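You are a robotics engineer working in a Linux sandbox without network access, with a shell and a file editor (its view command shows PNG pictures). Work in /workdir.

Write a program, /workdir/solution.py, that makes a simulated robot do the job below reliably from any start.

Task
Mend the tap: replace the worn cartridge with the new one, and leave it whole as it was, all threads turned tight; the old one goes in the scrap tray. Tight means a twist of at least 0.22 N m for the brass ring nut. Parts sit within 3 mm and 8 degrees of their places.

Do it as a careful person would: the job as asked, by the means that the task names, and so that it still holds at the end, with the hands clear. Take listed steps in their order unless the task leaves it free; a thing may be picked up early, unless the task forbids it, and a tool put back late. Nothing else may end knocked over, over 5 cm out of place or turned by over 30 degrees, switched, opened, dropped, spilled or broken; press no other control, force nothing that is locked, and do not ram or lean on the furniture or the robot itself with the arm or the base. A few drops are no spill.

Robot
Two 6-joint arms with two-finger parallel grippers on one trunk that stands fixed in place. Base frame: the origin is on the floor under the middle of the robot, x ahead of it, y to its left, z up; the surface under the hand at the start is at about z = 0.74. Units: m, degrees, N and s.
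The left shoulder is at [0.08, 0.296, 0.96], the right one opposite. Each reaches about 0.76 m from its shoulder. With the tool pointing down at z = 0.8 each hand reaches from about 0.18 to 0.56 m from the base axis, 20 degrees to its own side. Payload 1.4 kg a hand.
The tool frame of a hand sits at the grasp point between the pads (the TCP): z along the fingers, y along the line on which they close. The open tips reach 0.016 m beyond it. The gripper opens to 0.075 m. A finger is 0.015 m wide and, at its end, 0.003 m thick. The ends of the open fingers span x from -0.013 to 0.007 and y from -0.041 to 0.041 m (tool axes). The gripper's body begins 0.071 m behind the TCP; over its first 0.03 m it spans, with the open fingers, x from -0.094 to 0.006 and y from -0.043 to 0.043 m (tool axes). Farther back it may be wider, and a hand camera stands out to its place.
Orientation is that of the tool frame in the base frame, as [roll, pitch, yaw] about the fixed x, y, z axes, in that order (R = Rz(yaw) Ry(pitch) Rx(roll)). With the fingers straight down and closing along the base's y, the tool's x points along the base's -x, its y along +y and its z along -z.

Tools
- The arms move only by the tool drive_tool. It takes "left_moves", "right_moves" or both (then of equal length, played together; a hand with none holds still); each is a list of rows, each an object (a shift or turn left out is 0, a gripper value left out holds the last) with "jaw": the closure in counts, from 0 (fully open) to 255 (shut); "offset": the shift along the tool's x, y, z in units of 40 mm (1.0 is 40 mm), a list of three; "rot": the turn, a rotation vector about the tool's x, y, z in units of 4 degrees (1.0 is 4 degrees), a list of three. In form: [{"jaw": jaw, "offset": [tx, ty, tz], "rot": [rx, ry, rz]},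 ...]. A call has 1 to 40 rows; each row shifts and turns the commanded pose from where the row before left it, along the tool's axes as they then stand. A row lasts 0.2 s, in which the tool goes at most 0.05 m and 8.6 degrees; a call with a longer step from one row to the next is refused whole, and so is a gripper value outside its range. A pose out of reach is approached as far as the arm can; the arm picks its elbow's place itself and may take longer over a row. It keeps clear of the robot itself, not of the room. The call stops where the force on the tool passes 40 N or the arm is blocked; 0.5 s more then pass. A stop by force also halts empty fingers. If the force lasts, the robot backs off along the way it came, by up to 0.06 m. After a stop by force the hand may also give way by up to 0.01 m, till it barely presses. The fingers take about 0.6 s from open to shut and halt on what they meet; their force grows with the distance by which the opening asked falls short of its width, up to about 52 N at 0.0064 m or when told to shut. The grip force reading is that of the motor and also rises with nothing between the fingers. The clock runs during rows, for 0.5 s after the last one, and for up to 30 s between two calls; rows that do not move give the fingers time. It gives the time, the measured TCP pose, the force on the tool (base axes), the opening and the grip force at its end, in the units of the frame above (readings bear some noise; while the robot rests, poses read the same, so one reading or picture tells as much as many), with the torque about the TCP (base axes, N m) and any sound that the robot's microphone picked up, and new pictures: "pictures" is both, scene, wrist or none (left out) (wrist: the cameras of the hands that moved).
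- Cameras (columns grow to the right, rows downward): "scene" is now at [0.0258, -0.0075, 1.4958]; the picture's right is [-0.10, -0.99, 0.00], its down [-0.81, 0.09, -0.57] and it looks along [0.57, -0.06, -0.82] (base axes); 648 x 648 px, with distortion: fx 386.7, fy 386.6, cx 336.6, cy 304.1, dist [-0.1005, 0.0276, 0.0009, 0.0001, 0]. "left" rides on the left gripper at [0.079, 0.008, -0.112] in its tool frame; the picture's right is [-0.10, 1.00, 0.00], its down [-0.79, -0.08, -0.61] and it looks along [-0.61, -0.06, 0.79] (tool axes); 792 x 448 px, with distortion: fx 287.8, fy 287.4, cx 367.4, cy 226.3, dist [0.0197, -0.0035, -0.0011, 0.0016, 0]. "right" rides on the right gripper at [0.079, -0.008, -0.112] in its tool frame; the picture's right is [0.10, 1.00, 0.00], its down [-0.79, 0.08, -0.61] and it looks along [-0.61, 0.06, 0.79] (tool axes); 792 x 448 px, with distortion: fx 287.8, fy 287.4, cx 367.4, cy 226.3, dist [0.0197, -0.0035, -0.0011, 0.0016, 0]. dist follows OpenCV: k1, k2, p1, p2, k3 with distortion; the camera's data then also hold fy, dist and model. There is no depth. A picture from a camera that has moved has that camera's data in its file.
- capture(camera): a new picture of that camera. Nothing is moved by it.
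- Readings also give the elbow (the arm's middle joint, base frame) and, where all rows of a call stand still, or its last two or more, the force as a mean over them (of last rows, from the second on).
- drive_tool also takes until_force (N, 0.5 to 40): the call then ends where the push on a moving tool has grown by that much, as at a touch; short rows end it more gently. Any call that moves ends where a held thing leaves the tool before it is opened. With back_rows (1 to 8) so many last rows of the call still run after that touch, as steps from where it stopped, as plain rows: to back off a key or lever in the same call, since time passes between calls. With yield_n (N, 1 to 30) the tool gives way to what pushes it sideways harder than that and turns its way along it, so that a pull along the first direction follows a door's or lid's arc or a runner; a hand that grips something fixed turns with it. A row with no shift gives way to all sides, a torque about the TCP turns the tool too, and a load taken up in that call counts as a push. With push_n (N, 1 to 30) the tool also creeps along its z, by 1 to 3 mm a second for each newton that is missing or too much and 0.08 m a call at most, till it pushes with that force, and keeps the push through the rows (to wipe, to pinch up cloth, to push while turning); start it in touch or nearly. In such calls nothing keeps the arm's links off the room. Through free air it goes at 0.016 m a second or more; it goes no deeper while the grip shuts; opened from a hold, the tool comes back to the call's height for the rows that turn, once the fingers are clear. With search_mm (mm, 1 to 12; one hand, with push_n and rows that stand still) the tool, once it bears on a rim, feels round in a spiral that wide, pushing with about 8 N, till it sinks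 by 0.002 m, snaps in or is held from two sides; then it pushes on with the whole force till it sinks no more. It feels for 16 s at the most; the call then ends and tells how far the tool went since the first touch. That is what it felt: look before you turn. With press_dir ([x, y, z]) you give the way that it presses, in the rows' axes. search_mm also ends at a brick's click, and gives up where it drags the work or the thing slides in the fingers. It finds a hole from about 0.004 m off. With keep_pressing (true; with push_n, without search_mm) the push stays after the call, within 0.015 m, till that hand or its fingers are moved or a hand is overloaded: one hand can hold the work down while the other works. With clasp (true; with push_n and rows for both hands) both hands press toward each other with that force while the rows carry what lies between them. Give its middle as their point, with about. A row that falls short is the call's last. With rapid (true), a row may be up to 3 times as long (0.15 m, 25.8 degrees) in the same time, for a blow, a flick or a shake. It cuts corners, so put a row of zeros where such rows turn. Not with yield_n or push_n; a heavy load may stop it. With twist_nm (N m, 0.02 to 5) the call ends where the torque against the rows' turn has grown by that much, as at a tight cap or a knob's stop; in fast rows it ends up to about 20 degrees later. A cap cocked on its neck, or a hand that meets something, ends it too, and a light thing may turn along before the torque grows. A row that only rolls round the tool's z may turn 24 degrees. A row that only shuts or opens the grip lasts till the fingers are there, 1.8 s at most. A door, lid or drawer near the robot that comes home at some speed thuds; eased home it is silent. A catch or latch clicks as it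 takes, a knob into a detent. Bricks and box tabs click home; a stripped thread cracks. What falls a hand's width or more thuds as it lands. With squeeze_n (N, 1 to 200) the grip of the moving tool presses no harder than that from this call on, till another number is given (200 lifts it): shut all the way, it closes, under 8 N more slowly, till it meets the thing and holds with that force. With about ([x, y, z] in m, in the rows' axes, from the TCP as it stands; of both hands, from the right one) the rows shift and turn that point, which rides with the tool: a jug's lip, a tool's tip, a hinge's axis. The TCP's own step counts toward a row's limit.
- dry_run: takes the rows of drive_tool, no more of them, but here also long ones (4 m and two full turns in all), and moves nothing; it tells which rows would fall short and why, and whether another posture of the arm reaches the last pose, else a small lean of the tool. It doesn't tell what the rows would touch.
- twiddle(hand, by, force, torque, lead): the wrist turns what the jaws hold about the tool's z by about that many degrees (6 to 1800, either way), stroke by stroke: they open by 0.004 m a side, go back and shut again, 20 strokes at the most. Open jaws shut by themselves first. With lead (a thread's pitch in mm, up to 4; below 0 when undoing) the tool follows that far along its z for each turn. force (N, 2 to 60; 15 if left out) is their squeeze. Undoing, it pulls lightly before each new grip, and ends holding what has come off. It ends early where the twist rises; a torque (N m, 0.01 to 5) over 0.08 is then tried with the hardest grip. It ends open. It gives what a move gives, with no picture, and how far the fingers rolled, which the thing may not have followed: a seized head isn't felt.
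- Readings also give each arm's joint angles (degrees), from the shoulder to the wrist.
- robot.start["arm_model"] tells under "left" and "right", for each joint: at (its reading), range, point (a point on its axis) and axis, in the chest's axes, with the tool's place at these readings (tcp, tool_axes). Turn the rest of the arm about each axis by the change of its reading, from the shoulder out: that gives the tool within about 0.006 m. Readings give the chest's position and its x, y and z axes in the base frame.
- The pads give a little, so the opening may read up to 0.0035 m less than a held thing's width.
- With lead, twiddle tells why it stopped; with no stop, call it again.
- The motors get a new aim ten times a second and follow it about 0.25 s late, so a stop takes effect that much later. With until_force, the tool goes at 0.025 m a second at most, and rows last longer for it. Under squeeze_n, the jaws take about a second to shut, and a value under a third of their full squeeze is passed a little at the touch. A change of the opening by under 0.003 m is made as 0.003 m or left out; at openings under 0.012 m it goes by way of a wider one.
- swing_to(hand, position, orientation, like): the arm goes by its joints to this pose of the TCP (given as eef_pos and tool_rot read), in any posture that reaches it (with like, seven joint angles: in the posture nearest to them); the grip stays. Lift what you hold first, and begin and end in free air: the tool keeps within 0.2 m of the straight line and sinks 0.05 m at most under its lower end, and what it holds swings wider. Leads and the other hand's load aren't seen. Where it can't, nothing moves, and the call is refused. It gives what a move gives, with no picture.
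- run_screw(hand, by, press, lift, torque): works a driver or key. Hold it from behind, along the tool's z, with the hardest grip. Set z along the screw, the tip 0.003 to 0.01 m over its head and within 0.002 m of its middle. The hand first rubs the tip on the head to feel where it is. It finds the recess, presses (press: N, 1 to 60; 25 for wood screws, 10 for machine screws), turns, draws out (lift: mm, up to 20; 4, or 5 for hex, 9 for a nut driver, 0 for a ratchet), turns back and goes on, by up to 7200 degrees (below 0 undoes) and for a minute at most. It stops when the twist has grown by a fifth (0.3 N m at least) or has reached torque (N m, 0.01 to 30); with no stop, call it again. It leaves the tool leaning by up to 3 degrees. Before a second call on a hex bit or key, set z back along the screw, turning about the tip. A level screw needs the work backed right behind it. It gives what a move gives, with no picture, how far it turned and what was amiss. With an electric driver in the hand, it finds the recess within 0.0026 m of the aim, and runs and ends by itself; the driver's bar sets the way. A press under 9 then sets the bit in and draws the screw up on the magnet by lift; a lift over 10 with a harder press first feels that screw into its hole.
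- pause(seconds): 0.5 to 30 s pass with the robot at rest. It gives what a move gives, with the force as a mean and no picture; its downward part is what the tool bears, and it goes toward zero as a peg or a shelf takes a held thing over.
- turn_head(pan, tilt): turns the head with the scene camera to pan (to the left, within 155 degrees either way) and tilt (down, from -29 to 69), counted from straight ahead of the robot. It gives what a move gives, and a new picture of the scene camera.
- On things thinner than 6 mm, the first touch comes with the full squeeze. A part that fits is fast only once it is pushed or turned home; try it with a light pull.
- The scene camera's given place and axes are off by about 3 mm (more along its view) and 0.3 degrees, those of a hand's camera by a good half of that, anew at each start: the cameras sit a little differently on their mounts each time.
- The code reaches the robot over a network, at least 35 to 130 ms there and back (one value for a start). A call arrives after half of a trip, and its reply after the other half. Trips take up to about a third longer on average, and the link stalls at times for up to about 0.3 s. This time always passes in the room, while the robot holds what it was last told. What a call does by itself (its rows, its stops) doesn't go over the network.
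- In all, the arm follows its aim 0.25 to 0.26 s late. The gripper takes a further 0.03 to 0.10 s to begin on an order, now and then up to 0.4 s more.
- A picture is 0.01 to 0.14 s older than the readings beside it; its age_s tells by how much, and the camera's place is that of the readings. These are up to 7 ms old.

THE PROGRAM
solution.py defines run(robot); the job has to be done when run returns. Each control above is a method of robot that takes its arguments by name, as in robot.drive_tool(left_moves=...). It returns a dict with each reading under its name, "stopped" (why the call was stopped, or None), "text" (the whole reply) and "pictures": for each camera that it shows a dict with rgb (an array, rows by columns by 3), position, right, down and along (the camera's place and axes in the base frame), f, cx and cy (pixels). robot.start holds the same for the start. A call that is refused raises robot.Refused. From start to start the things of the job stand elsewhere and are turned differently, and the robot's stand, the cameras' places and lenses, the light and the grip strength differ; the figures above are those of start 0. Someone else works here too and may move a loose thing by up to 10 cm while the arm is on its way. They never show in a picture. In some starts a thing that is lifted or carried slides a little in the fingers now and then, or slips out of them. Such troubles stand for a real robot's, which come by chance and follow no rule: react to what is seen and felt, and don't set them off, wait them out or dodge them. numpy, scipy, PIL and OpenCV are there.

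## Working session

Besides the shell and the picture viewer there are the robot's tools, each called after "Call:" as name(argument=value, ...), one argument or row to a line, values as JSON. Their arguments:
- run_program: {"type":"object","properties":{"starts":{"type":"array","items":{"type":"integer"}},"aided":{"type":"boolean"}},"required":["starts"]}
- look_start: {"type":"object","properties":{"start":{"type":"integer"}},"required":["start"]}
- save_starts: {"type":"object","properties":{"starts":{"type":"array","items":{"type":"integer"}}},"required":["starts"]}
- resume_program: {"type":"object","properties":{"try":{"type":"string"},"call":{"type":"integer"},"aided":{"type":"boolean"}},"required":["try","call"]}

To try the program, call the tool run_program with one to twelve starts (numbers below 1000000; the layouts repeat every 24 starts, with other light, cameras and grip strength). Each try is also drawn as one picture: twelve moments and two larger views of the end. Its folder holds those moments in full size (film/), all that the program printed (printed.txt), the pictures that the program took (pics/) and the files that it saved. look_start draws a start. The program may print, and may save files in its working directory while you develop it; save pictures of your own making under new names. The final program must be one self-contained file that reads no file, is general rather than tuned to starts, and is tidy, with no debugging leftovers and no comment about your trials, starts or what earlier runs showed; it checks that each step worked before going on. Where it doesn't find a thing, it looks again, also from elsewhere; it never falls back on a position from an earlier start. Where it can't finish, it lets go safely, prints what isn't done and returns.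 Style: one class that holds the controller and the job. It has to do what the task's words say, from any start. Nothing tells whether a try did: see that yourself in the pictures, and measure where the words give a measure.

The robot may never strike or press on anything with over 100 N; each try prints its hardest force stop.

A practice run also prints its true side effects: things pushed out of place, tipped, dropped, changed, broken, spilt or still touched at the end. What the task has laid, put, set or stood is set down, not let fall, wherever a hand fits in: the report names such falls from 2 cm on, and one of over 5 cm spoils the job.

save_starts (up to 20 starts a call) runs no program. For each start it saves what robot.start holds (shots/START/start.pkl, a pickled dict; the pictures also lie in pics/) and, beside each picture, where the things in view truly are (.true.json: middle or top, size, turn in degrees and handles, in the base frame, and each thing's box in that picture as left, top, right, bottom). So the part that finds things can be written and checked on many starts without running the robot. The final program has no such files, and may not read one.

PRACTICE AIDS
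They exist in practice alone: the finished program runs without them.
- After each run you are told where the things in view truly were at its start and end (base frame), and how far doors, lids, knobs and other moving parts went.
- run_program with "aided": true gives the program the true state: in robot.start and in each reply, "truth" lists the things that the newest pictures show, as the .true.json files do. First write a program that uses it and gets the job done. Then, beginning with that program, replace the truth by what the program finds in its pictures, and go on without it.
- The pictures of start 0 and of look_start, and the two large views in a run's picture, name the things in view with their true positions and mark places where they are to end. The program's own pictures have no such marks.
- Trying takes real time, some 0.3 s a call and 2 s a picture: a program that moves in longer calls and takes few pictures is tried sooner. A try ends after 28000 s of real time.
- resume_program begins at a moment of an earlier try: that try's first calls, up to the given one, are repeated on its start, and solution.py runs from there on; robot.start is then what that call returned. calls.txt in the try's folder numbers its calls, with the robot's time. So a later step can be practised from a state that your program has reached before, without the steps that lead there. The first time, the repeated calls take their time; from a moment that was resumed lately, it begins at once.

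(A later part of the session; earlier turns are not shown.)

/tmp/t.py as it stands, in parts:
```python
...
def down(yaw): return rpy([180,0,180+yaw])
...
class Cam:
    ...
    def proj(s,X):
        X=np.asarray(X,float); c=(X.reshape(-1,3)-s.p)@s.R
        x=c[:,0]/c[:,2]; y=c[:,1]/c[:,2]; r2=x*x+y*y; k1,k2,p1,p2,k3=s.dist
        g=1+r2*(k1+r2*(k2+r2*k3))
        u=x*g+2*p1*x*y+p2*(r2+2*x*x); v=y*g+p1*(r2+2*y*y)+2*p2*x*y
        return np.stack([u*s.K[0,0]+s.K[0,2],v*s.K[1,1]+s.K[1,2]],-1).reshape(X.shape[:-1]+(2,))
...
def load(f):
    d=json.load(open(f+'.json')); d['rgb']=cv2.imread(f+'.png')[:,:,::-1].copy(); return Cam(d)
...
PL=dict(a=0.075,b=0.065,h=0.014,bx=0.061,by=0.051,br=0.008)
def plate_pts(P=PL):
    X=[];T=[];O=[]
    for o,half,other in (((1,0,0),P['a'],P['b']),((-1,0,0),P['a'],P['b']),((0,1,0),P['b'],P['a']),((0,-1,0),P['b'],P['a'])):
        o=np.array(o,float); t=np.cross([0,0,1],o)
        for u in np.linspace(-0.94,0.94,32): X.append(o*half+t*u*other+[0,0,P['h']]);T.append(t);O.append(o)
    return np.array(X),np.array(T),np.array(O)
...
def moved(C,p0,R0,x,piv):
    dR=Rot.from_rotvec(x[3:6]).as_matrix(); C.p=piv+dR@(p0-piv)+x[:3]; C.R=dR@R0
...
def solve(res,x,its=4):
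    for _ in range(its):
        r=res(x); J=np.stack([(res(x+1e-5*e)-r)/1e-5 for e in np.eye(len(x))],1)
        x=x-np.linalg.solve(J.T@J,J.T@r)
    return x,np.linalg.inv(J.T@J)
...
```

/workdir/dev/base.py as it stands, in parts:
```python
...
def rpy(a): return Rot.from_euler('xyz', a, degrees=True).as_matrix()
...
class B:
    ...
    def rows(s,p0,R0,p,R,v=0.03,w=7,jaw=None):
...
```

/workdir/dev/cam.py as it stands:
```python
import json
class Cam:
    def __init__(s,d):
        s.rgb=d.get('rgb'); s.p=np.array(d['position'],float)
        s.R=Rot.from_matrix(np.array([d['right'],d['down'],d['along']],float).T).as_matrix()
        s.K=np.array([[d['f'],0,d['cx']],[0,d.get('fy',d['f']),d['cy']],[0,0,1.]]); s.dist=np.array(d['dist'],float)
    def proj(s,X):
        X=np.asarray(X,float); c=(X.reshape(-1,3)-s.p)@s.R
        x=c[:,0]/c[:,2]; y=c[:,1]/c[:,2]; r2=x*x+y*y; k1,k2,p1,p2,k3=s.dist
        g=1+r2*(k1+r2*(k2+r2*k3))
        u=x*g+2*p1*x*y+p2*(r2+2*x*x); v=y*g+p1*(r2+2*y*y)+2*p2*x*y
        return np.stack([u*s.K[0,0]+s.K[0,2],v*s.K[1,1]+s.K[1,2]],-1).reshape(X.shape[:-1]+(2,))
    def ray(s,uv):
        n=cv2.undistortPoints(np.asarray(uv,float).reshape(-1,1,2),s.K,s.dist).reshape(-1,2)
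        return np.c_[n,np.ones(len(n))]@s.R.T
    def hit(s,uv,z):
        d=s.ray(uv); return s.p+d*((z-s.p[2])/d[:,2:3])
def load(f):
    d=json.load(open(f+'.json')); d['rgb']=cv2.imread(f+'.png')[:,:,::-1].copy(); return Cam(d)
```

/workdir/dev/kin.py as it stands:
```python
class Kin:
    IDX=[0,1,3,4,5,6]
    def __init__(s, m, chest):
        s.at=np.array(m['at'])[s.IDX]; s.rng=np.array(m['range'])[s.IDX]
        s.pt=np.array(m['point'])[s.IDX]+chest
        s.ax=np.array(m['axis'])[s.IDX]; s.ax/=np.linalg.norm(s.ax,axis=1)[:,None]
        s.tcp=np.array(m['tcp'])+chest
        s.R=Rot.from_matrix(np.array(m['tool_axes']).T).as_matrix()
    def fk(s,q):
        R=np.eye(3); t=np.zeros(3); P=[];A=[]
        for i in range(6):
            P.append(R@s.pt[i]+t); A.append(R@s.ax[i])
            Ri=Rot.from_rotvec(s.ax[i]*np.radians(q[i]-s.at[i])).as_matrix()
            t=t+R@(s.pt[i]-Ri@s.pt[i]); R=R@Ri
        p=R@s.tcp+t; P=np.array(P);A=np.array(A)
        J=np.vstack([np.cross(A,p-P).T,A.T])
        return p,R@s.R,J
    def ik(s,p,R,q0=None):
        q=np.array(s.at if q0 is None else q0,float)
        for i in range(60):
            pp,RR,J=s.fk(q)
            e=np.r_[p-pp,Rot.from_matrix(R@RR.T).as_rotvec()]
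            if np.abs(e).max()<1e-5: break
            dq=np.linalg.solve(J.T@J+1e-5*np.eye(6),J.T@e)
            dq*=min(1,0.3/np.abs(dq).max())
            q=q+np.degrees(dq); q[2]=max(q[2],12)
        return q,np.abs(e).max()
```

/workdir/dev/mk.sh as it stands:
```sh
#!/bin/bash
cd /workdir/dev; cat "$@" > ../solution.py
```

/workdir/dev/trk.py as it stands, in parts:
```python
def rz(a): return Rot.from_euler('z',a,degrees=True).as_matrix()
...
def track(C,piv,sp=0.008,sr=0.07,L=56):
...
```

View /tmp/a.png

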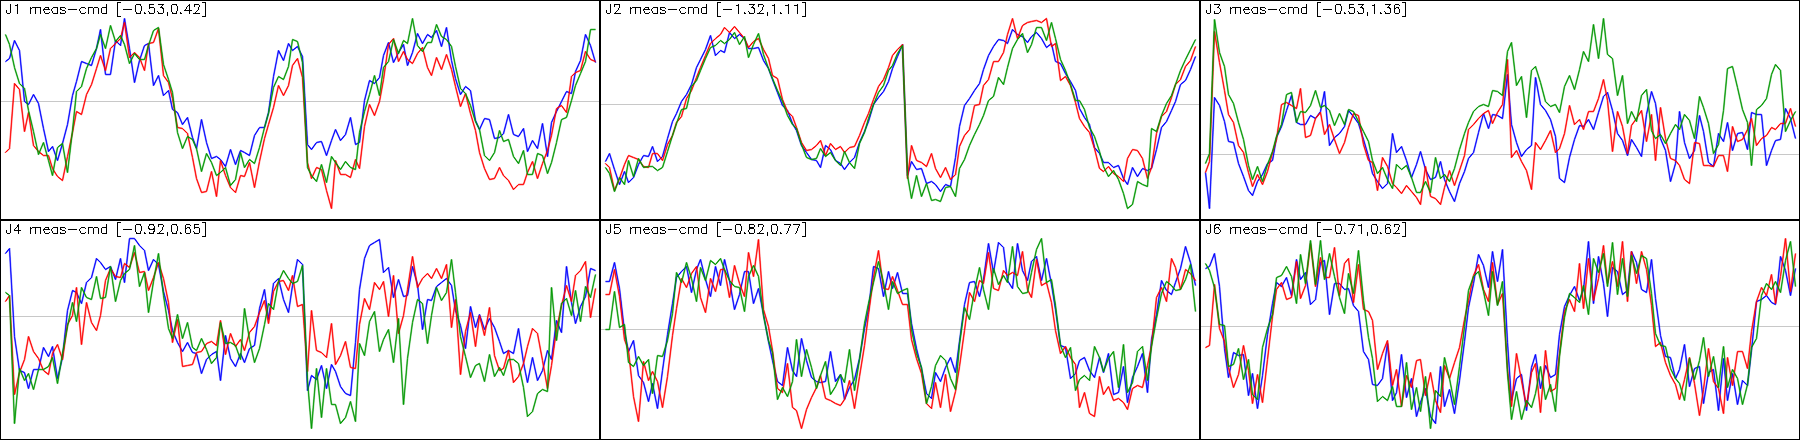

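```bash
cd /workdir/dev; cat base.py kin.py > /tmp/t.py; cat >> /tmp/t.py <<'EOF'
for s in (3,4,5):
    lg=pickle.load(open(f'/workdir/runs/007_start{s}/log.pkl','rb'))
    d=pickle.load(open(f'/workdir/shots/{s}/start.pkl','rb'))
    k=Kin(d['arm_model']['left'],np.array(d['chest position']))
    tau=np.array([k.fk(l[1])[2].T@l[3] for l in lg]); dq=np.array([l[1]-l[0] for l in lg])
    for j in range(6):
        a,b=np.polyfit(dq[:,j],tau[:,j],1); print(s,j+1,'kp Nm/rad',round(a*57.3,1),'b',round(b,2),'res',round(np.std(tau[:,j]-a*dq[:,j]-b),3),'tau sd',round(tau[:,j].std(),3), 'ik-q',np.round(np.mean([l[1][j]-l[2][j] for l in lg]),2),np.round(np.std([l[1][j]-l[2][j] for l in lg]),2))
EOF
python3 /tmp/t.py
```

```text
3 1 kp Nm/rad 37.9 b -0.04 res 0.241 tau sd 0.278 ik-q 0.02 0.03
3 2 kp Nm/rad 17.4 b 0.13 res 0.486 tau sd 0.526 ik-q 0.02 0.06
3 3 kp Nm/rad 61.4 b 0.04 res 0.897 tau sd 0.945 ik-q 0.0 0.09
3 4 kp Nm/rad -15.1 b 0.11 res 0.751 tau sd 0.757 ik-q -0.02 0.07
3 5 kp Nm/rad -6.1 b 0.01 res 0.093 tau sd 0.102 ik-q -0.0 0.04
3 6 kp Nm/rad 5.8 b 0.01 res 0.073 tau sd 0.082 ik-q 0.01 0.04
4 1 kp Nm/rad 39.6 b 0.06 res 0.207 tau sd 0.272 ik-q -0.0 0.03
4 2 kp Nm/rad 22.0 b 0.12 res 0.587 tau sd 0.639 ik-q -0.01 0.05
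4 3 kp Nm/rad 55.9 b -0.0 res 0.984 tau sd 1.031 ik-q 0.03 0.08
4 4 kp Nm/rad -2.7 b 0.07 res 0.772 tau sd 0.772 ik-q -0.01 0.07
4 5 kp Nm/rad -7.1 b -0.01 res 0.093 tau sd 0.108 ik-q -0.0 0.04
4 6 kp Nm/rad 5.8 b 0.01 res 0.078 tau sd 0.086 ik-q -0.01 0.04
5 1 kp Nm/rad 35.6 b 0.01 res 0.22 tau sd 0.273 ik-q -0.0 0.04
5 2 kp Nm/rad 22.0 b 0.17 res 0.51 tau sd 0.576 ik-q -0.02 0.05
5 3 kp Nm/rad 30.7 b -0.03 res 0.929 tau sd 0.953 ik-q 0.03 0.08
5 4 kp Nm/rad -3.3 b 0.09 res 0.722 tau sd 0.722 ik-q -0.03 0.07
5 5 kp Nm/rad -8.3 b 0.0 res 0.105 tau sd 0.118 ik-q -0.01 0.04
5 6 kp Nm/rad 6.4 b 0.01 res 0.083 tau sd 0.093 ik-q -0.01 0.05
```

```bash
cd /workdir/dev; cat base.py kin.py > /tmp/t.py; cat >> /tmp/t.py <<'EOF'
for s in (3,4,5):
    lg=pickle.load(open(f'/workdir/runs/007_start{s}/log.pkl','rb'))[2:]
    d=pickle.load(open(f'/workdir/shots/{s}/start.pkl','rb'))
    k=Kin(d['arm_model']['left'],np.array(d['chest position']))
    for name in ('full','pos'):
        A=[];y=[]
        for l in lg:
            J=k.fk(l[1])[2]; M=np.linalg.inv(J.T)[:3] if name=='full' else np.linalg.pinv(J[:3].T)
            A.append(M*np.radians(l[1]-l[0])); y.append(l[3][:3])
        A=np.vstack(A);y=np.hstack(y); x=np.linalg.lstsq(A,y,rcond=None)[0]
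        print(s,name,x.round(1),(y-A@x).reshape(-1,3).std(0),y.reshape(-1,3).std(0))
for l in lg[:30:2]: print((l[1]-l[0]).round(2),l[3])
EOF
python3 /tmp/t.py
```

```text
3 full [ 27.6  33.5  23.3 -31.9 -43.2   9.2] [2.5489 1.3836 0.6446] [2.9862 1.5394 1.028 ]
3 pos [  89.9   30.3  115.6   11.5  -41.9 -464.1] [2.7234 1.512  0.6485] [2.9862 1.5394 1.028 ]
4 full [ 23.3  34.   21.7 -55.5  36.3  16.3] [2.5919 1.4676 0.8423] [3.0044 1.6798 1.2163]
4 pos [  45.4   37.5  102.2   67.2 -124.  -728.4] [2.7687 1.5763 0.8591] [3.0044 1.6798 1.2163]
5 full [ 42.1  21.9  11.5 -39.4 103.9   0.8] [2.5536 1.5185 0.7127] [2.7844 1.6326 1.1103]
5 pos [  72.6   41.    64.9   57.2  -48.9 -402.7] [2.621  1.5711 0.7405] [2.7844 1.6326 1.1103]
[ 0.17 -1.11  1.34 -0.88  0.32  0.27] [-3.9  -2.6  -0.1   0.04  0.    0.01]
[ 0.07 -1.02  0.87 -0.53  0.04  0.01] [-4.8  -2.8   0.4  -0.02 -0.06 -0.05]
[-0.15 -0.91  0.5  -0.6  -0.3  -0.26] [-2.   -0.4   0.8   0.01 -0.08 -0.01]
[-0.2  -0.8   0.15 -0.44 -0.29 -0.37] [ 0.4   0.4  -0.1  -0.03 -0.04 -0.04]
[-0.37 -0.79 -0.25 -0.33 -0.53 -0.48] [ 0.9  -0.1   0.9  -0.05 -0.1  -0.01]
[-0.21 -0.8  -0.27 -0.3  -0.22 -0.15] [-0.9  -0.2   0.6   0.   -0.09 -0.07]
[-0.14 -0.39  0.03  0.11  0.14  0.08] [-2.1  -0.7   1.2   0.04  0.01  0.06]
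[ 0.08 -0.06  0.3   0.24  0.39  0.35] [-3.4  -1.4  -0.7   0.04 -0.01  0.03]
[0.22 0.23 0.61 0.14 0.43 0.35] [-1.8  -0.5  -0.9   0.03  0.05  0.07]
[0.34 0.44 0.42 0.15 0.52 0.5 ] [-0.9  -1.2  -1.5   0.    0.    0.01]
[0.38 0.73 0.49 0.41 0.58 0.6 ] [-1.3  -1.3  -1.7   0.03  0.01  0.01]
[0.34 0.82 0.47 0.3  0.59 0.6 ] [-0.9  -0.7  -2.    0.04  0.03  0.05]
[0.19 0.84 0.43 0.39 0.41 0.51] [-0.4  -1.4  -2.2   0.01  0.03  0.04]
[0.21 0.78 0.4  0.25 0.35 0.2 ] [ 3.3   2.2  -0.7  -0.01  0.04  0.08]
[0.28 0.61 0.45 0.03 0.45 0.37] [ 1.5   0.8  -0.7   0.    0.05  0.04]
```

```bash
cd /workdir/dev; cat base.py kin.py > /tmp/t.py; cat >> /tmp/t.py <<'EOF'
d=pickle.load(open('/workdir/shots/3/start.pkl','rb'))
k=Kin(d['arm_model']['left'],np.array(d['chest position']))
def ori(psi,th): return Rot.from_euler('z',psi,degrees=True).as_matrix()@Rot.from_euler('y',-th,degrees=True).as_matrix()@down(0)
for r in (0.43,0.483):
  for z in (0.835,0.875,0.9,0.915):
    out=[]
    for psi in (0,30,45,55,70):
      row=[]
      for err in (-4,0,4):
        for th in range(0,60):
            R=Rot.from_euler('y',err,degrees=True).as_matrix()@ori(psi,th)
            q,e=k.ik(np.array([0.06+r,0.3,z]),R)
            if e<1e-4 and q[3]<84 and q[2]>30: row.append(th); break
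        else: row.append(None)
      out.append((psi,row))
    print(r,z,out)
EOF
python3 /tmp/t.py
```

```text
0.43 0.835 [(0, [0, 0, 0]), (30, [0, 0, 0]), (45, [0, 0, 0]), (55, [0, 0, 0]), (70, [0, 0, 0])]
0.43 0.875 [(0, [0, 0, 0]), (30, [0, 0, 0]), (45, [0, 0, 0]), (55, [0, 0, 0]), (70, [0, 0, 0])]
0.43 0.9 [(0, [0, 0, 2]), (30, [0, 0, 1]), (45, [0, 0, 0]), (55, [0, 0, 0]), (70, [0, 0, 0])]
0.43 0.915 [(0, [0, 0, 4]), (30, [0, 0, 3]), (45, [0, 0, 3]), (55, [0, 0, 2]), (70, [0, 0, 0])]
0.483 0.835 [(0, [0, 3, 7]), (30, [0, 2, 6]), (45, [0, 0, 5]), (55, [0, 0, 4]), (70, [0, 0, 0])]
0.483 0.875 [(0, [1, 5, 9]), (30, [0, 5, 9]), (45, [0, 3, 9]), (55, [0, 2, 9]), (70, [0, 0, 10])]
0.483 0.9 [(0, [4, 8, 12]), (30, [3, 7, 12]), (45, [1, 7, 12]), (55, [0, 6, 13]), (70, [0, 5, 18])]
0.483 0.915 [(0, [5, 9, 13]), (30, [4, 9, 13]), (45, [3, 9, 15]), (55, [2, 9, 16]), (70, [0, 10, 23])]
```

```bash
cd /workdir/dev; cat > ctl.py <<'EOF'
PLAY=np.array([0.3,0.85,0.3,0.38,0.45,0.4])
def ori(psi,th=0): return rz(psi)@Rot.from_euler('y',-th,degrees=True).as_matrix()@down(0)
def rv(R): return np.degrees(Rot.from_matrix(R).as_rotvec())
class A:
    def __init__(s,robot,h,o,yaw):
        s.r=robot; s.h=h; s.last=robot.start; s.o=np.array(o,float); s.yaw=yaw; s.dp=np.zeros(3); s.dR=np.eye(3)
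        st=robot.start if 'arm_model' in robot.start else pickle.load(open('/workdir/shots/4/start.pkl','rb'))
        s.k=Kin(st['arm_model'][h],np.array(st['chest position'])); s.read(s.last); s.cmd=s.q.copy(); s.obs=[]
    def read(s,o):
        s.last=o; h=s.h; s.p=np.array(o[h+'_eef_pos']); s.R=rpy(o[h+'_tool_rot'])
        s.q,_=s.k.ik(s.p,s.R,np.array(o[h+'_joint angles'])[Kin.IDX]); s.w=o[h+'_width']; s.F=np.array(o[h+'_ft_force']); s.T=np.array(o[h+'_wrist_torque'])
    def true(s): return s.p+s.dp-s.o,s.dR@s.R
    def send(s,Q,jaw=None,rest=0,**k):
        p0,R0,_=s.k.fk(s.cmd); rows=[]
        for q in Q:
            p,R,_=s.k.fk(q); rows.append({'offset':(R0.T@(p-p0)/0.04).tolist(),'rot':(rv(R0.T@R)/4).tolist()}); p0,R0=p,R
        rows+=[{}]*rest
        if jaw is not None: rows[0]=dict(rows[0],jaw=jaw)
        for i in range(0,len(rows),40): s.read(s.r.drive_tool(**{s.h+'_moves':rows[i:i+40]},**k))
        if len(Q): s.cmd=np.array(Q[-1])
        if s.last['stopped']: s.cmd=s.q.copy(); s.show('STOP')
    def follow(s,poses,rest=0,gain=3,**k):
        q=s.q; ff=s.cmd-s.q; Q=[]
        for p,R in poses:
            n,e=s.k.ik(p+s.o-s.dp,s.dR.T@R,q)
            if e>1e-4 or (n<s.k.rng[:,0]).any() or (n>s.k.rng[:,1]).any(): print('UNREACHABLE',p,n)
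            d=n-q; sg=np.sign(d); ff=np.where(sg*ff<PLAY,sg*np.minimum(sg*(ff+gain*d),PLAY),ff); q=n; Q.append(q+ff)
        s.send(Q,rest=rest,**k)
    def to(s,p,R,v=0.02,w=6,rest=1,**k):
        p0,R0=s.true(); p=np.array(p,float); r=Rot.from_matrix(R@R0.T).as_rotvec()
        n=int(np.ceil(max(np.linalg.norm(p-p0)/v,np.degrees(np.linalg.norm(r))/w)*1.25+1e-9))
        u=np.arange(1,n+1)/n; u=u-0.25*np.sin(2*np.pi*u)/(2*np.pi)
        q0=s.q.copy()
        s.follow([(p0+(p-p0)*t,Rot.from_rotvec(r*t).as_matrix()@R0) for t in u],rest=rest,**k)
    def err(s,p,R):
        p1,R1=s.true(); return (p1-p)*1e3,rv(R1@R.T)
    def settle(s,p,R,tol=0.7,n=8,verbose=False):
        for i in range(n):
            e,r=s.err(p,R)
            if verbose: print('   settle',i,e.round(1),r.round(1),(s.cmd-s.q).round(2))
            if np.linalg.norm(e)<tol and np.linalg.norm(r)<0.7: break
            s.to(p,R,rest=0)
        return i
    def relax(s): s.send([s.q+np.clip(s.cmd-s.q,-PLAY/2,PLAY/2)])
    def grip(s,j,**k): s.send([],jaw=j,rest=3,**k)
    def show(s,tag=''):
        o=s.last;h=s.h
        extra=[l for l in o['text'].split('\n') if not l.startswith(('time_s','left_','right_','chest','head')) and 'joints allow' not in l]
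        p,R=s.true()
        print(tag,'t',o['time_s'],'p',(p*1e3).round(1),'r',(Rot.from_matrix(R@down(0).T).as_euler('xyz',degrees=True)).round(1),'off',(s.cmd-s.q).round(1),'F',s.F,'T',s.T,'w',s.w,o['stopped'] or '',extra or '')
    def look(s,tag='',quiet=False):
        o=s.r.capture(camera=s.h); d=o['pictures'][s.h]; s.cap=o
        C=Cam(d); p,R=s.p,s.R; pc,Rc=R.T@(C.p-p),R.T@C.R
        pt,Rt=s.true(); M=rz(s.yaw); C.p=M.T@(pt+Rt@pc); C.R=M.T@Rt@Rc
        track(C,M.T@pt)
        Rt=M@C.R@Rc.T; pt=M@C.p-Rt@pc; n=(C.obs['w']>0).sum()
        if n>55: s.dp=pt+s.o-p; s.dR=Rt@R.T
        s.obs.append(dict(q=s.q,p=p,R=R,pt=pt+s.o,Rt=Rt,obs=C.obs,cam=(C.p,C.R,C.K,C.dist),mount=(pc,Rc),off=s.cmd-s.q))
        if not quiet: print('  look',tag,'true',(pt*1e3).round(1),Rot.from_matrix(Rt@down(0).T).as_euler('xyz',degrees=True).round(1),'corr',(s.dp*1e3).round(1),rv(s.dR).round(1),'n',n,len(C.obs['BX']),'rms',round(C.obs['rms'],2))
        return C
    def servo(s,p,R,n=2):
        s.to(p,R)
        for i in range(n): s.look(quiet=i<n-1); s.settle(p,R)
    def tr(s,*names):
        for t in s.cap.get('truth',[]):
            if any(n in t['name'] for n in names): print('   TRUTH',t['name'],t.get('centre'),t['size'],t['yaw'],t.get('tilt'),t.get('foot_top_z'))
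def truth(robot,name):
    return [t for t in robot.start['truth'] if t['name']==name and 'centre' in t][0]
EOF
cat > e6.py <<'EOF'
def run(robot):
    t=truth(robot,'chrome dome'); o=t['centre'][:2]+[0.74]
    b=A(robot,'left',o,t['yaw']); c=A(robot,'right',o,t['yaw'])
    for p,psi,th in (([-0.15,0,0.24],0,0),([-0.08,0,0.2],0,0),([-0.03,0,0.175],0,3),([0,0,0.175],-45,3),([0,0,0.175],-90,0),([0,0,0.175],45,3),([0,0,0.175],90,0),([0,0,0.18],0,15),
                     ([-0.1,0.1,0.15],-45,0),([-0.1,0.16,0.15],-60,0),([-0.05,0.12,0.12],-70,0),([-0.15,0.05,0.12],-20,0),([-0.15,-0.05,0.12],20,0),([-0.1,-0.12,0.17],50,0),([-0.1,-0.2,0.2],65,10),([-0.2,-0.2,0.22],45,15),([-0.2,0.0,0.22],0,15),([-0.2,0.2,0.22],-45,15),([-0.25,0.25,0.22],-45,0)):
        b.to(p,ori(psi,th)); e=b.err(p,ori(psi,th)); n=b.settle(p,ori(psi,th)); print('first',e[0].round(1),e[1].round(1),'its',n,b.err(p,ori(psi,th))[0].round(1),(b.cmd-b.q).round(2)); b.look()
    c.to(c.true()[0]+[-0.05,0,0.08],ori(0,0))
    for p,psi,th in (([0.35,-0.1,0.96],60,20),([0.38,-0.03,0.96],70,20),([0.4,0.02,0.93],70,30),([0.3,0.0,0.93],50,10),([0.3,0.0,0.88],70,25),([0.3,-0.1,0.95],45,30),([0.42,-0.1,0.92],80,30)):
        p=np.array(p)-o; c.to(p,ori(psi,th)); c.settle(p,ori(psi,th)); c.look()
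    pickle.dump((b.obs,c.obs,o),open('obs.pkl','wb'))
EOF
./mk.sh base.py cam.py trk.py kin.py ctl.py e6.py
```

```text
(no output)
```

Call:
run_program(
  starts=[3,5,8,17,20],
  aided=true,
)

```text
start 3: the program ran to its end; ended at 177 s after 179 calls; force stops 0; side effects: none; picture: runs/008_start3/film.png
truly, at the start (base frame, m): new cartridge middle [0.574, -0.128, 0.773], turned 159.0 degrees; chrome dome middle [0.49, 0.25, 0.832], turned -90.0 degrees; tap lever middle [0.49, 0.218, 0.871], turned -90.0 degrees; scrap tray top [0.412, -0.284, 0.744], turned -91.0 degrees; scrap tray middle [0.412, -0.284, 0.755], turned -91.0 degrees; 60 mm tile wedge middle [0.305, -0.36, 0.746], turned -99.0 degrees; leaflet middle [0.752, -0.056, 0.873], turned -100.0 degrees
truly, at the end (base frame, m): new cartridge middle [0.574, -0.128, 0.773], turned 159.0 degrees; chrome dome middle [0.49, 0.25, 0.832], turned -90.0 degrees; tap lever middle [0.49, 0.218, 0.871], turned -90.0 degrees; worn cartridge middle [0.489, 0.25, 0.838], turned -90.0 degrees; scrap tray top [0.412, -0.284, 0.744], turned -91.0 degrees; scrap tray middle [0.412, -0.284, 0.755], turned -91.0 degrees; leaflet middle [0.752, -0.056, 0.873], turned -100.0 degrees; 60 mm tile wedge middle [0.305, -0.36, 0.746], turned -99.0 degrees
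4  3.8 -1. ] n 87 2 rms 0.15
first [ 0.9 -0.9  0.6] [-0.2 -0.5 -0.2] its 7 [ 0.2 -0.1  0.5] [ 0.02 -0.25  0.37  0.27 -0.    0.11]
  look  true [-147.8   53.   124.5] [  0.6   0.8 -20.3] corr [-2.1  2.2 -4.7] [ 0.3  4.5 -1.2] n 72 1 rms 0.14
first [-1.6  1.5 -3.4] [ 0.4  0.5 -0.2] its 7 [-0.8  0.6 -0.4] [-0.15  0.65 -0.71 -0.01 -0.3   0.47]
  look  true [-149.8  -48.2  116.5] [ 1.7 -0.9 19.9] corr [-1.1  3.4 -7.8] [ 2.3  4.1 -1.4] n 79 2 rms 0.15
first [ 0.2 -1.9 -2.2] [ 0.  -0.1 -0.2] its 1 [ 0.  -0.2  0.5] [-0.25 -0.22 -0.58  0.57 -0.37  0.25]
  look  true [-101.  -118.8  166.3] [ 0.1 -0.7 50. ] corr [ -2.1   4.8 -12. ] [ 2.9  3.5 -1.4] n 68 1 rms 0.13
first [-1.   1.7 -3.3] [ 0.2  0.5 -0.2] its 7 [-0.8 -2.  -0.5] [-0.01 -0.89  0.23 -0.2  -0.23  0.18]
  look  true [ -99.  -195.9  197.1] [  0.  -11.   64.9] corr [ -0.3  10.9 -14.4] [ 4.   3.1 -1.3] n 89 2 rms 0.12
first [-2.2  1.3  1.2] [ 0.2  0.  -0.3] its 5 [-0.5 -0.2  0.2] [-0.27  0.5   0.13 -0.13 -0.21 -0.36]
  look  true [-209.8 -196.6  270.3] [ -5.  -11.7  46.9] corr [-9.6 14.5 35.7] [-1.5  1.8 -0.7] n 84 0 rms 0.43
first [ 0.2 -0.6  1.6] [ 0.  -0.5 -0.1] its 5 [-0.3  0.5 -0.2] [-0.23 -0.19 -0.61 -0.18 -0.22  0.39]
  look  true [-193.    -9.   174.5] [  3.7 -12.2  -1.7] corr [-2.3  5.  -9.6] [ 2.1  4.5 -1.5] n 95 3 rms 0.13
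first [-0.9 -1.2 -4. ] [-0.3  0.5 -0. ] its 1 [-0.2  0.  -0.2] [-0.29 -0.57 -0.71  0.43 -0.33 -0.36]
  look  true [-196.9  183.   217.3] [ -3.1 -19.5 -43.8] corr [  1.  -12.  -12.1] [-2.8  3.1 -1.4] n 88 2 rms 0.1
first [0.8 0.2 1. ] [ 0.2 -0.2 -0.3] its 2 [ 0.1 -0.1  0.6] [-0.55 -0.79  0.52 -0.13 -0.22 -0.6 ]
  look  true [-248.2  247.6  220.8] [ -0.5  -0.6 -44.8] corr [  2.7 -14.3 -11.9] [-3.7  3.1 -1.4] n 96 2 rms 0.08
  look  true [-140.7 -354.3  212.4] [ -0.  -18.7  61. ] corr [ 0.3 -2.4 -6.3] [-0.8  0.2  1.1] n 84 0 rms 0.11
  look  true [-108.4 -282.8  219.6] [ -0.1 -19.8  69.8] corr [ 2.  -5.2 -6.4] [-1.1  0.1  0.9] n 95 0 rms 0.11
  look  true [ -90.3 -229.8  189.5] [  0.1 -29.9  69.9] corr [ 1.4 -5.4 -6.8] [-1.3  0.2  0.9] n 90 0 rms 0.13
  look  true [-190.3 -249.5  191.5] [ -0.2 -10.3  50.2] corr [ 1.8 -5.8 -5.3] [-1.3 -0.1  0.9] n 79 0 rms 0.1
  look  true [-189.3 -249.9  137.9] [ -0. -25.  70.] corr [ 2.4 -5.2 -7.6] [-1.3  0.   1.1] n 69 0 rms 0.14
  look  true [-188.6 -400.2  190.5] [  6.6 -34.1  44.3] corr [  3.9 -55.5 -26.5] [5.6 0.8 3.8] n 69 0 rms 0.41
  look  true [ -41.  -322.5  168.3] [  2.5 -31.4  80.4] corr [ 32.4 -29.7 -39.7] [7.1 3.1 5.3] n 92 0 rms 0.25

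start 5: the program ran to its end; ended at 183 s after 187 calls; force stops 0; side effects: none; picture: runs/008_start5/film.png
truly, at the start (base frame, m): new cartridge middle [0.607, 0.148, 0.773], turned 115.0 degrees; chrome dome middle [0.49, 0.25, 0.832], turned -90.0 degrees; tap lever middle [0.49, 0.218, 0.871], turned -90.0 degrees; scrap tray top [0.56, -0.244, 0.744], turned -123.0 degrees; 60 mm tile wedge middle [0.305, -0.36, 0.746], turned -99.0 degrees; scrap tray middle [0.56, -0.244, 0.755], turned -123.0 degrees
truly, at the end (base frame, m): new cartridge middle [0.607, 0.148, 0.773], turned 115.0 degrees; chrome dome middle [0.49, 0.25, 0.832], turned -90.0 degrees; tap lever middle [0.49, 0.218, 0.871], turned -90.0 degrees; scrap tray top [0.56, -0.244, 0.744], turned -123.0 degrees; scrap tray middle [0.56, -0.244, 0.755], turned -123.0 degrees; 60 mm tile wedge middle [0.305, -0.36, 0.746], turned -99.0 degrees; leaflet middle [0.796, 0.076, 0.873], turned -85.0 degrees
.3 -2.9  1.2] n 83 2 rms 0.13
first [0.6 0.1 0.9] [-0.1 -0.2 -0.2] its 1 [-0.   0.2  0.3] [ 0.36  0.05  0.27 -0.25  0.24  0.4 ]
  look  true [-147.4   49.6  124.3] [  0.    1.  -19.9] corr [ 0.5  1.1 -2.2] [-1.  -1.8  1. ] n 70 2 rms 0.17
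first [-0.9 -1.2 -2.1] [-0.1  0.4 -0. ] its 2 [-0.2 -0.2 -0. ] [ 0.2  -0.53 -0.46  0.46  0.36  0.16]
  look  true [-148.5  -53.4  117.1] [ 0.4 -0.4 20.2] corr [ 2.2 -2.1 -5.1] [-0.6 -1.9  1.3] n 74 1 rms 0.15
first [-1.5  0.3 -2.6] [-0.   0.5 -0.2] its 7 [ 0.6 -0.1 -0. ] [-0.1  -0.86 -0.75  0.26 -0.37  0.09]
  look  true [-102.  -119.7  170.9] [-0.1  0.2 49.7] corr [-0.4 -1.7 -4.2] [-0.8 -1.7  0.9] n 81 1 rms 0.12
first [-1.1  0.2 -1.7] [ 0.1 -0.1  0.2] its 7 [-0.1  0.7 -1.9] [-0.02 -0.85 -0.1   0.3  -0.31  0.02]
  look  true [-101.9 -200.8  196.9] [-0.1 -9.4 65.1] corr [-2.2 -3.2 -5.4] [-1.3 -1.8  0.9] n 92 1 rms 0.12
first [1.  0.  0.9] [-0.5 -0.5  0. ] its 7 [ 0.2  0.2 -0.8] [-0.11 -0.44 -0.88 -0.06 -0.25 -0.4 ]
  look  true [-198.7 -202.   218.4] [  0.5 -14.3  45.1] corr [-1.1 -5.4 -6.2] [-1.4 -1.1  1. ] n 85 1 rms 0.13
first [ 0.5 -0.8  0.7] [-0.  -0.7  0.1] its 4 [-0.1 -0.1 -0.1] [ 0.14  0.87 -0.76 -0.14  0.13  0.22]
  look  true [-199.     3.1  224.4] [  0.4 -15.9  -0.2] corr [ 0.  -2.2 -1.7] [-1.1 -1.9  0.9] n 96 1 rms 0.11
first [-1.4 -0.5 -3.9] [-0.4  0.6 -0.1] its 5 [-0.3 -0.1 -0.2] [ 0.31 -0.56 -0.04 -0.08  0.2   0.49]
  look  true [-200.   206.2  217.2] [  1.3 -14.6 -45.3] corr [ 0.3  4.1 -4.3] [-0.1 -2.3  0.9] n 101 0 rms 0.09
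first [1.4 0.8 1.9] [ 0.3 -0.3 -0.3] its 4 [ 0.3 -0.3  0.1] [-0.33 -0.15 -0.52  0.53 -0.36 -0.41]
  look  true [-248.2  250.3  217.8] [  0.4  -0.2 -44.9] corr [ 1.8  4.7 -6.6] [-0.  -2.5  0.8] n 93 0 rms 0.1
  look  true [-136.7 -357.9  208.8] [ -0.9 -14.6  59.7] corr [  3.3  -8.2 -10.8] [-5.   2.1 -0.4] n 85 0 rms 0.12
  look  true [-103.8 -282.9  216.8] [ -0.5 -19.8  70.2] corr [  9.  -11.5 -13.9] [-5.3  1.8 -0.5] n 96 0 rms 0.12
  look  true [ -90.3 -229.4  186. ] [ -0.5 -30.1  69.9] corr [  8.5 -10.4 -18.1] [-5.3  1.4 -0.8] n 89 0 rms 0.15
  look  true [-185.5 -252.2  194.3] [ -1.  -10.4  51.5] corr [ 12.9 -13.2 -13.9] [-5.6  0.4  0.1] n 81 0 rms 0.13
  look  true [-188.9 -248.1  134.8] [  0.1 -25.2  69.2] corr [ 14.5 -11.4 -18.9] [-5.6  0.4 -0.5] n 68 0 rms 0.13
  look  true [-204.7 -393.6  188.7] [  5.7 -35.5  43. ] corr [ -0.2 -54.3 -43.5] [1.3 0.2 0.8] n 71 0 rms 0.47
  look  true [ -40.6 -324.7  176. ] [  4.8 -30.7  79.4] corr [ 27.5 -29.8 -48.2] [2.9 4.3 2.9] n 93 0 rms 0.36

start 8: the program ran to its end; ended at 188 s after 186 calls; force stops 0; side effects: none; picture: runs/008_start8/film.png
truly, at the start (base frame, m): new cartridge middle [0.605, -0.048, 0.773], turned -107.0 degrees; chrome dome middle [0.49, 0.25, 0.832], turned -90.0 degrees; tap lever middle [0.49, 0.218, 0.871], turned -90.0 degrees; scrap tray top [0.604, -0.241, 0.744], turned -59.0 degrees; 60 mm tile wedge middle [0.305, -0.36, 0.746], turned -99.0 degrees; scrap tray middle [0.604, -0.241, 0.755], turned -59.0 degrees
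truly, at the end (base frame, m): new cartridge middle [0.605, -0.048, 0.773], turned -107.0 degrees; chrome dome middle [0.49, 0.25, 0.832], turned -90.0 degrees; tap lever middle [0.49, 0.218, 0.871], turned -90.0 degrees; scrap tray top [0.604, -0.241, 0.744], turned -59.0 degrees; scrap tray middle [0.604, -0.241, 0.755], turned -59.0 degrees; 60 mm tile wedge middle [0.305, -0.36, 0.746], turned -99.0 degrees
3.9] [-0.8  6.   4.9] n 85 2 rms 0.13
first [ 3.2 -1.1  0.7] [ 0.2 -0.2  0.2] its 4 [0.5 0.2 0.2] [-0.35  0.5  -0.3  -0.46  0.34 -0.22]
  look  true [-144.4   55.5  125.6] [  0.8   0.8 -20.4] corr [-2.8  4.  -8.5] [0.2 6.4 4.8] n 88 1 rms 0.12
first [-1.9 -1.5 -2.1] [ 0.2  0.2 -0.2] its 2 [ 0.2 -0.3  0.1] [-0.69 -0.19 -0.18 -0.43 -0.51 -0.6 ]
  look  true [-146.6  -45.   118.5] [ 2.3 -1.  19.9] corr [  0.4   9.3 -10.1] [2.6 6.2 5. ] n 85 2 rms 0.15
first [-4.1 -2.1 -3.5] [-0.1  0.7 -0.3] its 2 [ 0.   0.2 -0. ] [-0.66  0.08 -1.03 -0.19  0.13 -0.5 ]
  look  true [ -99.6 -115.6  167. ] [ 0.1 -0.7 49.7] corr [  0.8  13.5 -13.1] [3.  5.9 4.7] n 84 1 rms 0.11
first [ 1.5 -1.1 -1.1] [-0.3 -0.3 -0. ] its 3 [-0.4 -0.1 -0.4] [ 0.07 -1.02 -0.37  0.33  0.13  0.08]
  look  true [ -96.6 -190.8  197.3] [ -1.1 -11.8  65.2] corr [  4.6  22.8 -15.4] [4.  4.2 4.6] n 92 1 rms 0.1
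first [-0.3  0.5  3.4] [0.  0.3 0.1] its 7 [-1.1 -0.1 -1.5] [-0.01  0.27  0.84 -0.12  0.57 -0.31]
  look  true [-194.2 -196.3  216.6] [  0.4 -16.6  44.8] corr [ 11.5  26.6 -17.3] [5.  2.8 4.8] n 82 1 rms 0.09
first [-2.1 -1.4  0.1] [-0.  -0.1 -0.2] its 4 [ 0.3  0.3 -0.5] [-0.22  0.73  0.34 -0.13  0.35 -0.56]
  look  true [-212.1  -17.2  223.8] [ -4.3 -11.1   1.5] corr [ -0.9   9.1 -13. ] [1.  6.8 4.9] n 74 1 rms 0.15
first [-0.9 -0.6 -2.6] [-0.4  0.4 -0.1] its 3 [0.1 0.2 0.6] [-0.21  0.31  0.48 -0.62 -0.26 -0.26]
  look  true [-197.   175.4  220.5] [ -4.1 -19.2 -44. ] corr [  2.  -15.7 -13.1] [-4.8  7.1  4.3] n 90 0 rms 0.12
first [-0.4 -2.1  2. ] [ 0.2 -0.1  0. ] its 6 [0.3 0.2 0.1] [-0.44  0.82 -0.08 -0.31 -0.07 -0.4 ]
  look  true [-245.2  247.   217.3] [  1.6  -1.6 -44.8] corr [  6.5 -18.9 -15.9] [-5.   4.9  4.6] n 99 0 rms 0.08
  look  true [-146.5 -350.5  219.1] [  0.3 -21.   55.4] corr [-7.  -0.5 -0.8] [ 1.1 -0.2 -4.5] n 72 0 rms 0.09
  look  true [-111.1 -281.4  219. ] [  0.3 -19.5  69.7] corr [-8.5 -1.3 -2.5] [ 0.7  0.2 -4.6] n 93 0 rms 0.09
  look  true [ -89.7 -232.6  190.1] [  0.7 -29.8  69.9] corr [-8.  -3.8 -2.4] [ 0.8  1.  -4.4] n 90 0 rms 0.13
  look  true [-190.7 -244.7  186.2] [ -1.3 -11.3  50. ] corr [-8.8  1.5 -5.7] [ 1.1 -0.9 -4.8] n 78 0 rms 0.1
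  look  true [-189.6 -253.   139.3] [  1.4 -24.3  69.9] corr [-7.7 -0.9 -5.9] [ 0.9  0.4 -4.3] n 66 0 rms 0.12
  look  true [-201.9 -382.8  176.1] [  8.  -37.2  39.9] corr [-20.2 -33.9 -39.9] [10.4 -0.  -4.6] n 80 0 rms 0.37
  look  true [ -46.  -336.5  173.2] [  1.2 -28.4  81. ] corr [  4.9 -21.  -46.5] [ 9.   1.3 -3.1] n 96 0 rms 0.39

start 17: the program ran to its end; ended at 196 s after 194 calls; force stops 0; side effects: none; picture: runs/008_start17/film.png
truly, at the start (base frame, m): new cartridge middle [0.459, 0.117, 0.773], turned 130.0 degrees; chrome dome middle [0.49, 0.25, 0.832], turned -90.0 degrees; tap lever middle [0.49, 0.218, 0.871], turned -90.0 degrees; scrap tray top [0.577, -0.311, 0.744], turned -61.0 degrees; 60 mm tile wedge middle [0.305, -0.36, 0.746], turned -99.0 degrees; scrap tray middle [0.577, -0.311, 0.755], turned -61.0 degrees
truly, at the end (base frame, m): new cartridge middle [0.459, 0.117, 0.773], turned 130.0 degrees; chrome dome middle [0.49, 0.25, 0.832], turned -90.0 degrees; tap lever middle [0.49, 0.218, 0.871], turned -90.0 degrees; worn cartridge middle [0.489, 0.25, 0.838], turned -90.0 degrees; scrap tray top [0.577, -0.311, 0.744], turned -61.0 degrees; scrap tray middle [0.577, -0.311, 0.755], turned -61.0 degrees; 60 mm tile wedge middle [0.305, -0.36, 0.746], turned -99.0 degrees
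4.1  2.6] n 83 2 rms 0.12
first [ 0.6 -2.3  0.1] [-0.2 -0.1 -0.2] its 1 [-0.5 -0.1  0.1] [-0.28 -0.84  0.35 -0.29  0.5  -0.16]
  look  true [-149.3   46.9  123.1] [ -0.3   1.3 -20.1] corr [-2.4 -0.9 -2.8] [-1.1 -2.8  2.4] n 68 2 rms 0.1
first [-1.3 -2.2 -2.4] [-0.3  0.6 -0.1] its 7 [-0.3 -0.7  0.5] [-0.19 -0.93 -0.2  -0.49  0.   -0.03]
  look  true [-148.6  -53.7  116.7] [ 0.2 -0.1 20.4] corr [-0.7 -3.9 -6.6] [-0.7 -2.9  2.8] n 73 2 rms 0.13
first [-1.9 -0.4 -3.8] [-0.1  0.5 -0.1] its 6 [ 0.4 -0.  -0.1] [ 0.1   0.48 -0.65 -0.09  0.28  0.  ]
  look  true [-101.1 -120.1  171.4] [-0.2  0.1 50. ] corr [-2.2 -4.  -5.1] [-1.1 -2.9  2.7] n 82 1 rms 0.09
first [-0.1  0.4 -1. ] [-0.2  0.1 -0.2] its 1 [ 0.  -0.2 -0.3] [ 0.33  0.63 -0.61  0.32  0.46  0.4 ]
  look  true [-101.1 -202.5  198.4] [ 0.  -9.4 65.2] corr [-3.3 -6.3 -6.4] [-1.9 -2.8  2.7] n 93 1 rms 0.08
first [ 0.6 -2.6  1. ] [-0.5 -0.4  0. ] its 7 [ 0.5 -0.2  0.4] [-0.26  0.05  0.61 -0.26 -0.06 -0.54]
  look  true [-201.6 -204.2  217.6] [  0.2 -14.5  44.8] corr [ -5.4 -10.3  -9.2] [-2.1 -2.2  2.5] n 84 1 rms 0.07
first [-0.2  0.2  0.4] [ 0.1 -0.3  0.1] its 0 [-0.2  0.2  0.4] [-0.39 -0.57  0.46 -0.28 -0.65 -0.63]
  look  true [-197.9    7.4  229.2] [  0.4 -15.8  -0.6] corr [-3.1 -3.1 -0.4] [-1.8 -2.7  1.9] n 99 2 rms 0.1
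first [-2.2 -1.7 -3.2] [-0.8  0.5 -0.1] its 7 [-0.6  0.5 -1.1] [-0.16 -0.75 -0.31 -0.18 -0.44 -0.3 ]
  look  true [-199.9  210.4  214.9] [  1.2 -14.2 -44.9] corr [-2.4  6.8 -4.4] [-0.3 -3.3  2.3] n 101 0 rms 0.08
first [-0.3 -0.6  2.6] [-0.1 -0.1  0.3] its 6 [0.1 0.2 0.5] [-0.04 -0.71  0.87 -0.78 -0.05  0.14]
  look  true [-250.2  250.2  217.5] [  0.8  -0.1 -44.9] corr [-2.7  6.8 -7.4] [ 0.1 -3.9  2.4] n 93 0 rms 0.07
  look  true [-139.4 -355.8  211.2] [ -0.3 -17.2  60.7] corr [ 0.9 -5.3 -8.6] [-2.7  1.2  0.6] n 70 0 rms 0.11
  look  true [-109.  -283.1  219.3] [  0.4 -19.4  69.4] corr [ 1.4 -8.3 -8.9] [-2.9  1.6  0.1] n 89 0 rms 0.09
  look  true [ -89.7 -229.4  186.3] [ -0.3 -30.1  70.1] corr [  1.5  -7.7 -13. ] [-3.   1.4  0.1] n 80 0 rms 0.1
  look  true [-187.3 -251.1  192.2] [ -0.5 -10.5  50.5] corr [  4.2  -8.9 -11.4] [-3.1  0.6  0.5] n 76 0 rms 0.07
  look  true [-190.4 -251.1  137.5] [  0.3 -24.5  69.7] corr [  4.8  -9.3 -13.5] [-3.1  1.   0.3] n 66 0 rms 0.11
  look  true [-190.8 -390.1  184.4] [  2.2 -36.2  47.6] corr [  4.8  -9.3 -13.5] [-3.1  1.   0.3] n 55 0 rms 0.35
  look  true [ -61.2 -346.3  167.6] [  2.4 -33.9  80.2] corr [ 13.2  -7.  -27.6] [0.8 2.8 1.8] n 92 0 rms 0.23

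start 20: the program ran to its end; ended at 184 s after 190 calls; force stops 0; side effects: none; picture: runs/008_start20/film.png
truly, at the start (base frame, m): new cartridge middle [0.545, -0.018, 0.773], turned 57.0 degrees; chrome dome middle [0.49, 0.2, 0.832], turned -90.0 degrees; tap lever middle [0.49, 0.168, 0.871], turned -90.0 degrees; scrap tray top [0.301, 0.016, 0.744], turned -97.0 degrees; 60 mm tile wedge middle [0.305, -0.41, 0.746], turned -99.0 degrees; scrap tray middle [0.301, 0.016, 0.755], turned -97.0 degrees
truly, at the end (base frame, m): new cartridge middle [0.545, -0.018, 0.773], turned 57.0 degrees; chrome dome middle [0.49, 0.2, 0.832], turned -90.0 degrees; tap lever middle [0.49, 0.168, 0.871], turned -90.0 degrees; worn cartridge middle [0.489, 0.2, 0.838], turned -90.0 degrees; scrap tray top [0.301, 0.016, 0.744], turned -97.0 degrees; scrap tray middle [0.301, 0.016, 0.755], turned -97.0 degrees; 60 mm tile wedge middle [0.305, -0.41, 0.746], turned -99.0 degrees; leaflet middle [0.873, 0.018, 0.873], turned -84.0 degrees
 [-1.3 -1.2 -8.1] [-1.3  0.8  1.1] n 86 2 rms 0.09
first [0.5 0.6 2.4] [ 0.2 -0.3 -0.1] its 5 [0.2 0.4 0.2] [-0.21 -0.94  0.23 -0.25 -0.02 -0.43]
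  look  true [-148.2   52.2  125.6] [  0.6   1.1 -20.2] corr [ 0.3  0.6 -2.7] [-0.3  1.7  0.8] n 75 2 rms 0.12
first [-1.5 -0.6 -1.9] [-0.2  0.7 -0.4] its 7 [-0.5 -0.9  0.5] [ 0.17 -0.61  0.21 -0.55 -0.2  -0.15]
  look  true [-148.3  -47.5  116.5] [ 0.8 -0.7 20.1] corr [ 2.5  4.  -6.7] [0.9 1.4 1.3] n 75 1 rms 0.12
first [-2.  -1.2 -1.7] [ 0.2  0.6 -0.1] its 6 [ 0.1 -0.3 -0.5] [-0.34 -0.75  0.24 -0.44  0.04 -0.34]
  look  true [-102.3 -119.6  167.5] [-0.1 -0.3 49.6] corr [ 0.1  4.7 -8.7] [1.  1.2 0.9] n 78 1 rms 0.12
first [-0.9 -0.5 -2.6] [ 0.2  0.4 -0.2] its 7 [-2.   1.2 -2.1] [ 0.21 -1.26  1.08 -0.49  0.35  0.18]
  look  true [-101.9 -197.1  199. ] [  0.6 -10.4  64.8] corr [ 0.2  6.4 -7.6] [1.  1.  0.8] n 93 1 rms 0.12
first [0.2 1.4 0.1] [-0.   0.1  0.2] its 2 [-0.3  0.4  0.1] [-0.34 -0.16  0.01 -0.55 -0.31 -0.35]
  look  true [-198.2 -200.7  216.6] [  0.5 -15.8  44.8] corr [  2.3   5.3 -11.1] [1.9 0.8 0.9] n 80 1 rms 0.08
first [ 0.8 -1.3  2.2] [-0.  -0.7  0.1] its 7 [-0.2 -0.4  0.7] [ 0.2  -0.09  0.53  0.26  0.46  0.  ]
  look  true [-201.8   -3.   226.1] [ -1.9 -14.4   0.3] corr [ 0.7  2.7 -5.7] [0.1 1.5 0.9] n 98 3 rms 0.1
first [-0.3 -0.8 -2.1] [-0.4  0.4 -0. ] its 3 [ 0.2 -0.6 -0.2] [-0.03  0.5   0.37 -0.64  0.   -0.1 ]
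  look  true [-199.2  192.7  219.3] [ -1.3 -16.9 -44.8] corr [ 1.3 -4.  -6.2] [-2.1  0.9  0.8] n 93 0 rms 0.06
first [ 1.5 -0.5  2.6] [ 0.2 -0.1 -0.3] its 5 [-0.1  0.4  0.2] [-0.12 -0.1   0.36  0.01 -0.07 -0.29]
  look  true [-247.5  249.3  215.7] [  0.3  -0.9 -45.1] corr [  3.9  -5.1 -10.7] [-2.4  0.2  0.7] n 90 1 rms 0.08
  look  true [-140.3 -304.5  216.5] [  0.4 -19.7  61.2] corr [ 1.1 -4.  -4.9] [-0.3  0.8  1.4] n 83 0 rms 0.13
  look  true [-109.4 -231.5  219.8] [ -0.  -19.6  70. ] corr [ 1.8 -5.5 -4. ] [-0.7  0.8  1.4] n 88 0 rms 0.1
  look  true [ -91.5 -181.3  187.7] [ -0.7 -30.   70. ] corr [ 0.4 -7.  -6. ] [-0.9  0.2  1.2] n 91 1 rms 0.14
  look  true [-188.7 -199.4  188.8] [ 1.  -9.5 50.2] corr [ 1.7 -6.5 -6.7] [-0.6  1.1  1.4] n 77 1 rms 0.1
  look  true [-210.5 -206.   156.5] [ -3.  -23.3  69.4] corr [-18.5 -13.    9.5] [-3.4 -1.1 -0.4] n 92 0 rms 0.19
  look  true [-204.1 -304.5  222.8] [ -0.5 -30.   44.6] corr [-32.3 -18.   22.4] [-3.7 -1.3 -1. ] n 86 0 rms 0.18
  look  true [ -34.2 -287.4  156.3] [  2.6 -33.3  80.7] corr [ 2.3 -4.9 -1.8] [-0.2  0.5  1.2] n 96 0 rms 0.09
```

```bash
cd /workdir/dev; cat base.py cam.py trk.py kin.py ctl.py > /tmp/t.py; cat >> /tmp/t.py <<'EOF'
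from scipy.optimize import least_squares
class CC(Cam):
    def __init__(s,c): s.p,s.R,s.K,s.dist=c
D={s:pickle.load(open(f'/workdir/runs/008_start{s}/obs.pkl','rb')) for s in (3,5,8,17,20)}
good=lambda o:o['obs']['rms']<0.2 and (o['obs']['w']>0).sum()>60
# plate dims: free pose per view, marginalised
def viewres(o,P):
    C=CC(o['cam']); p0,R0=C.p.copy(),C.R.copy(); ob=o['obs']; X,_,_=plate_pts(P)
    BX=np.sign(ob['BX'])*[P['bx'],P['by'],0]+[0,0,P['bz']+P['h']]
    def res(x):
        moved(C,p0,R0,x,np.zeros(3)); return np.r_[((C.proj(X)-ob['e'])*ob['n']).sum(1)*ob['w']-P['bias']*ob['w'],(C.proj(BX)-ob['BU']).ravel()]
    x,_=solve(res,np.zeros(6),3); return res(x)
for s in D:
    O=[o for o in D[s][0] if good(o)]
    names=['b','bx','by','bz','bias']
    f=lambda v:np.concatenate([viewres(o,dict(PL,**dict(zip(names,v*[1e-3,1e-3,1e-3,1e-3,1])))) for o in O])
    r=least_squares(f,[65,61,51,1,0],diff_step=None,x_scale=1,jac='3-point',max_nfev=4); print(s,r.x,np.std(r.fun))
EOF
python3 /tmp/t.py
```

```text
3 [64.9677 60.2342 50.2196  1.4177  0.0155] 0.09418971722428159
5 [64.8559 60.5228 50.435   1.1822 -0.4268] 0.08659422157692777
8 [64.9011 60.3784 50.2606  1.3169 -0.1451] 0.08724543580121322
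17 [64.8972 60.454  50.2943  1.2669 -0.2148] 0.07710405627049575
20 [64.9176 60.3094 50.2457  1.272  -0.0624] 0.08273402589478294
```

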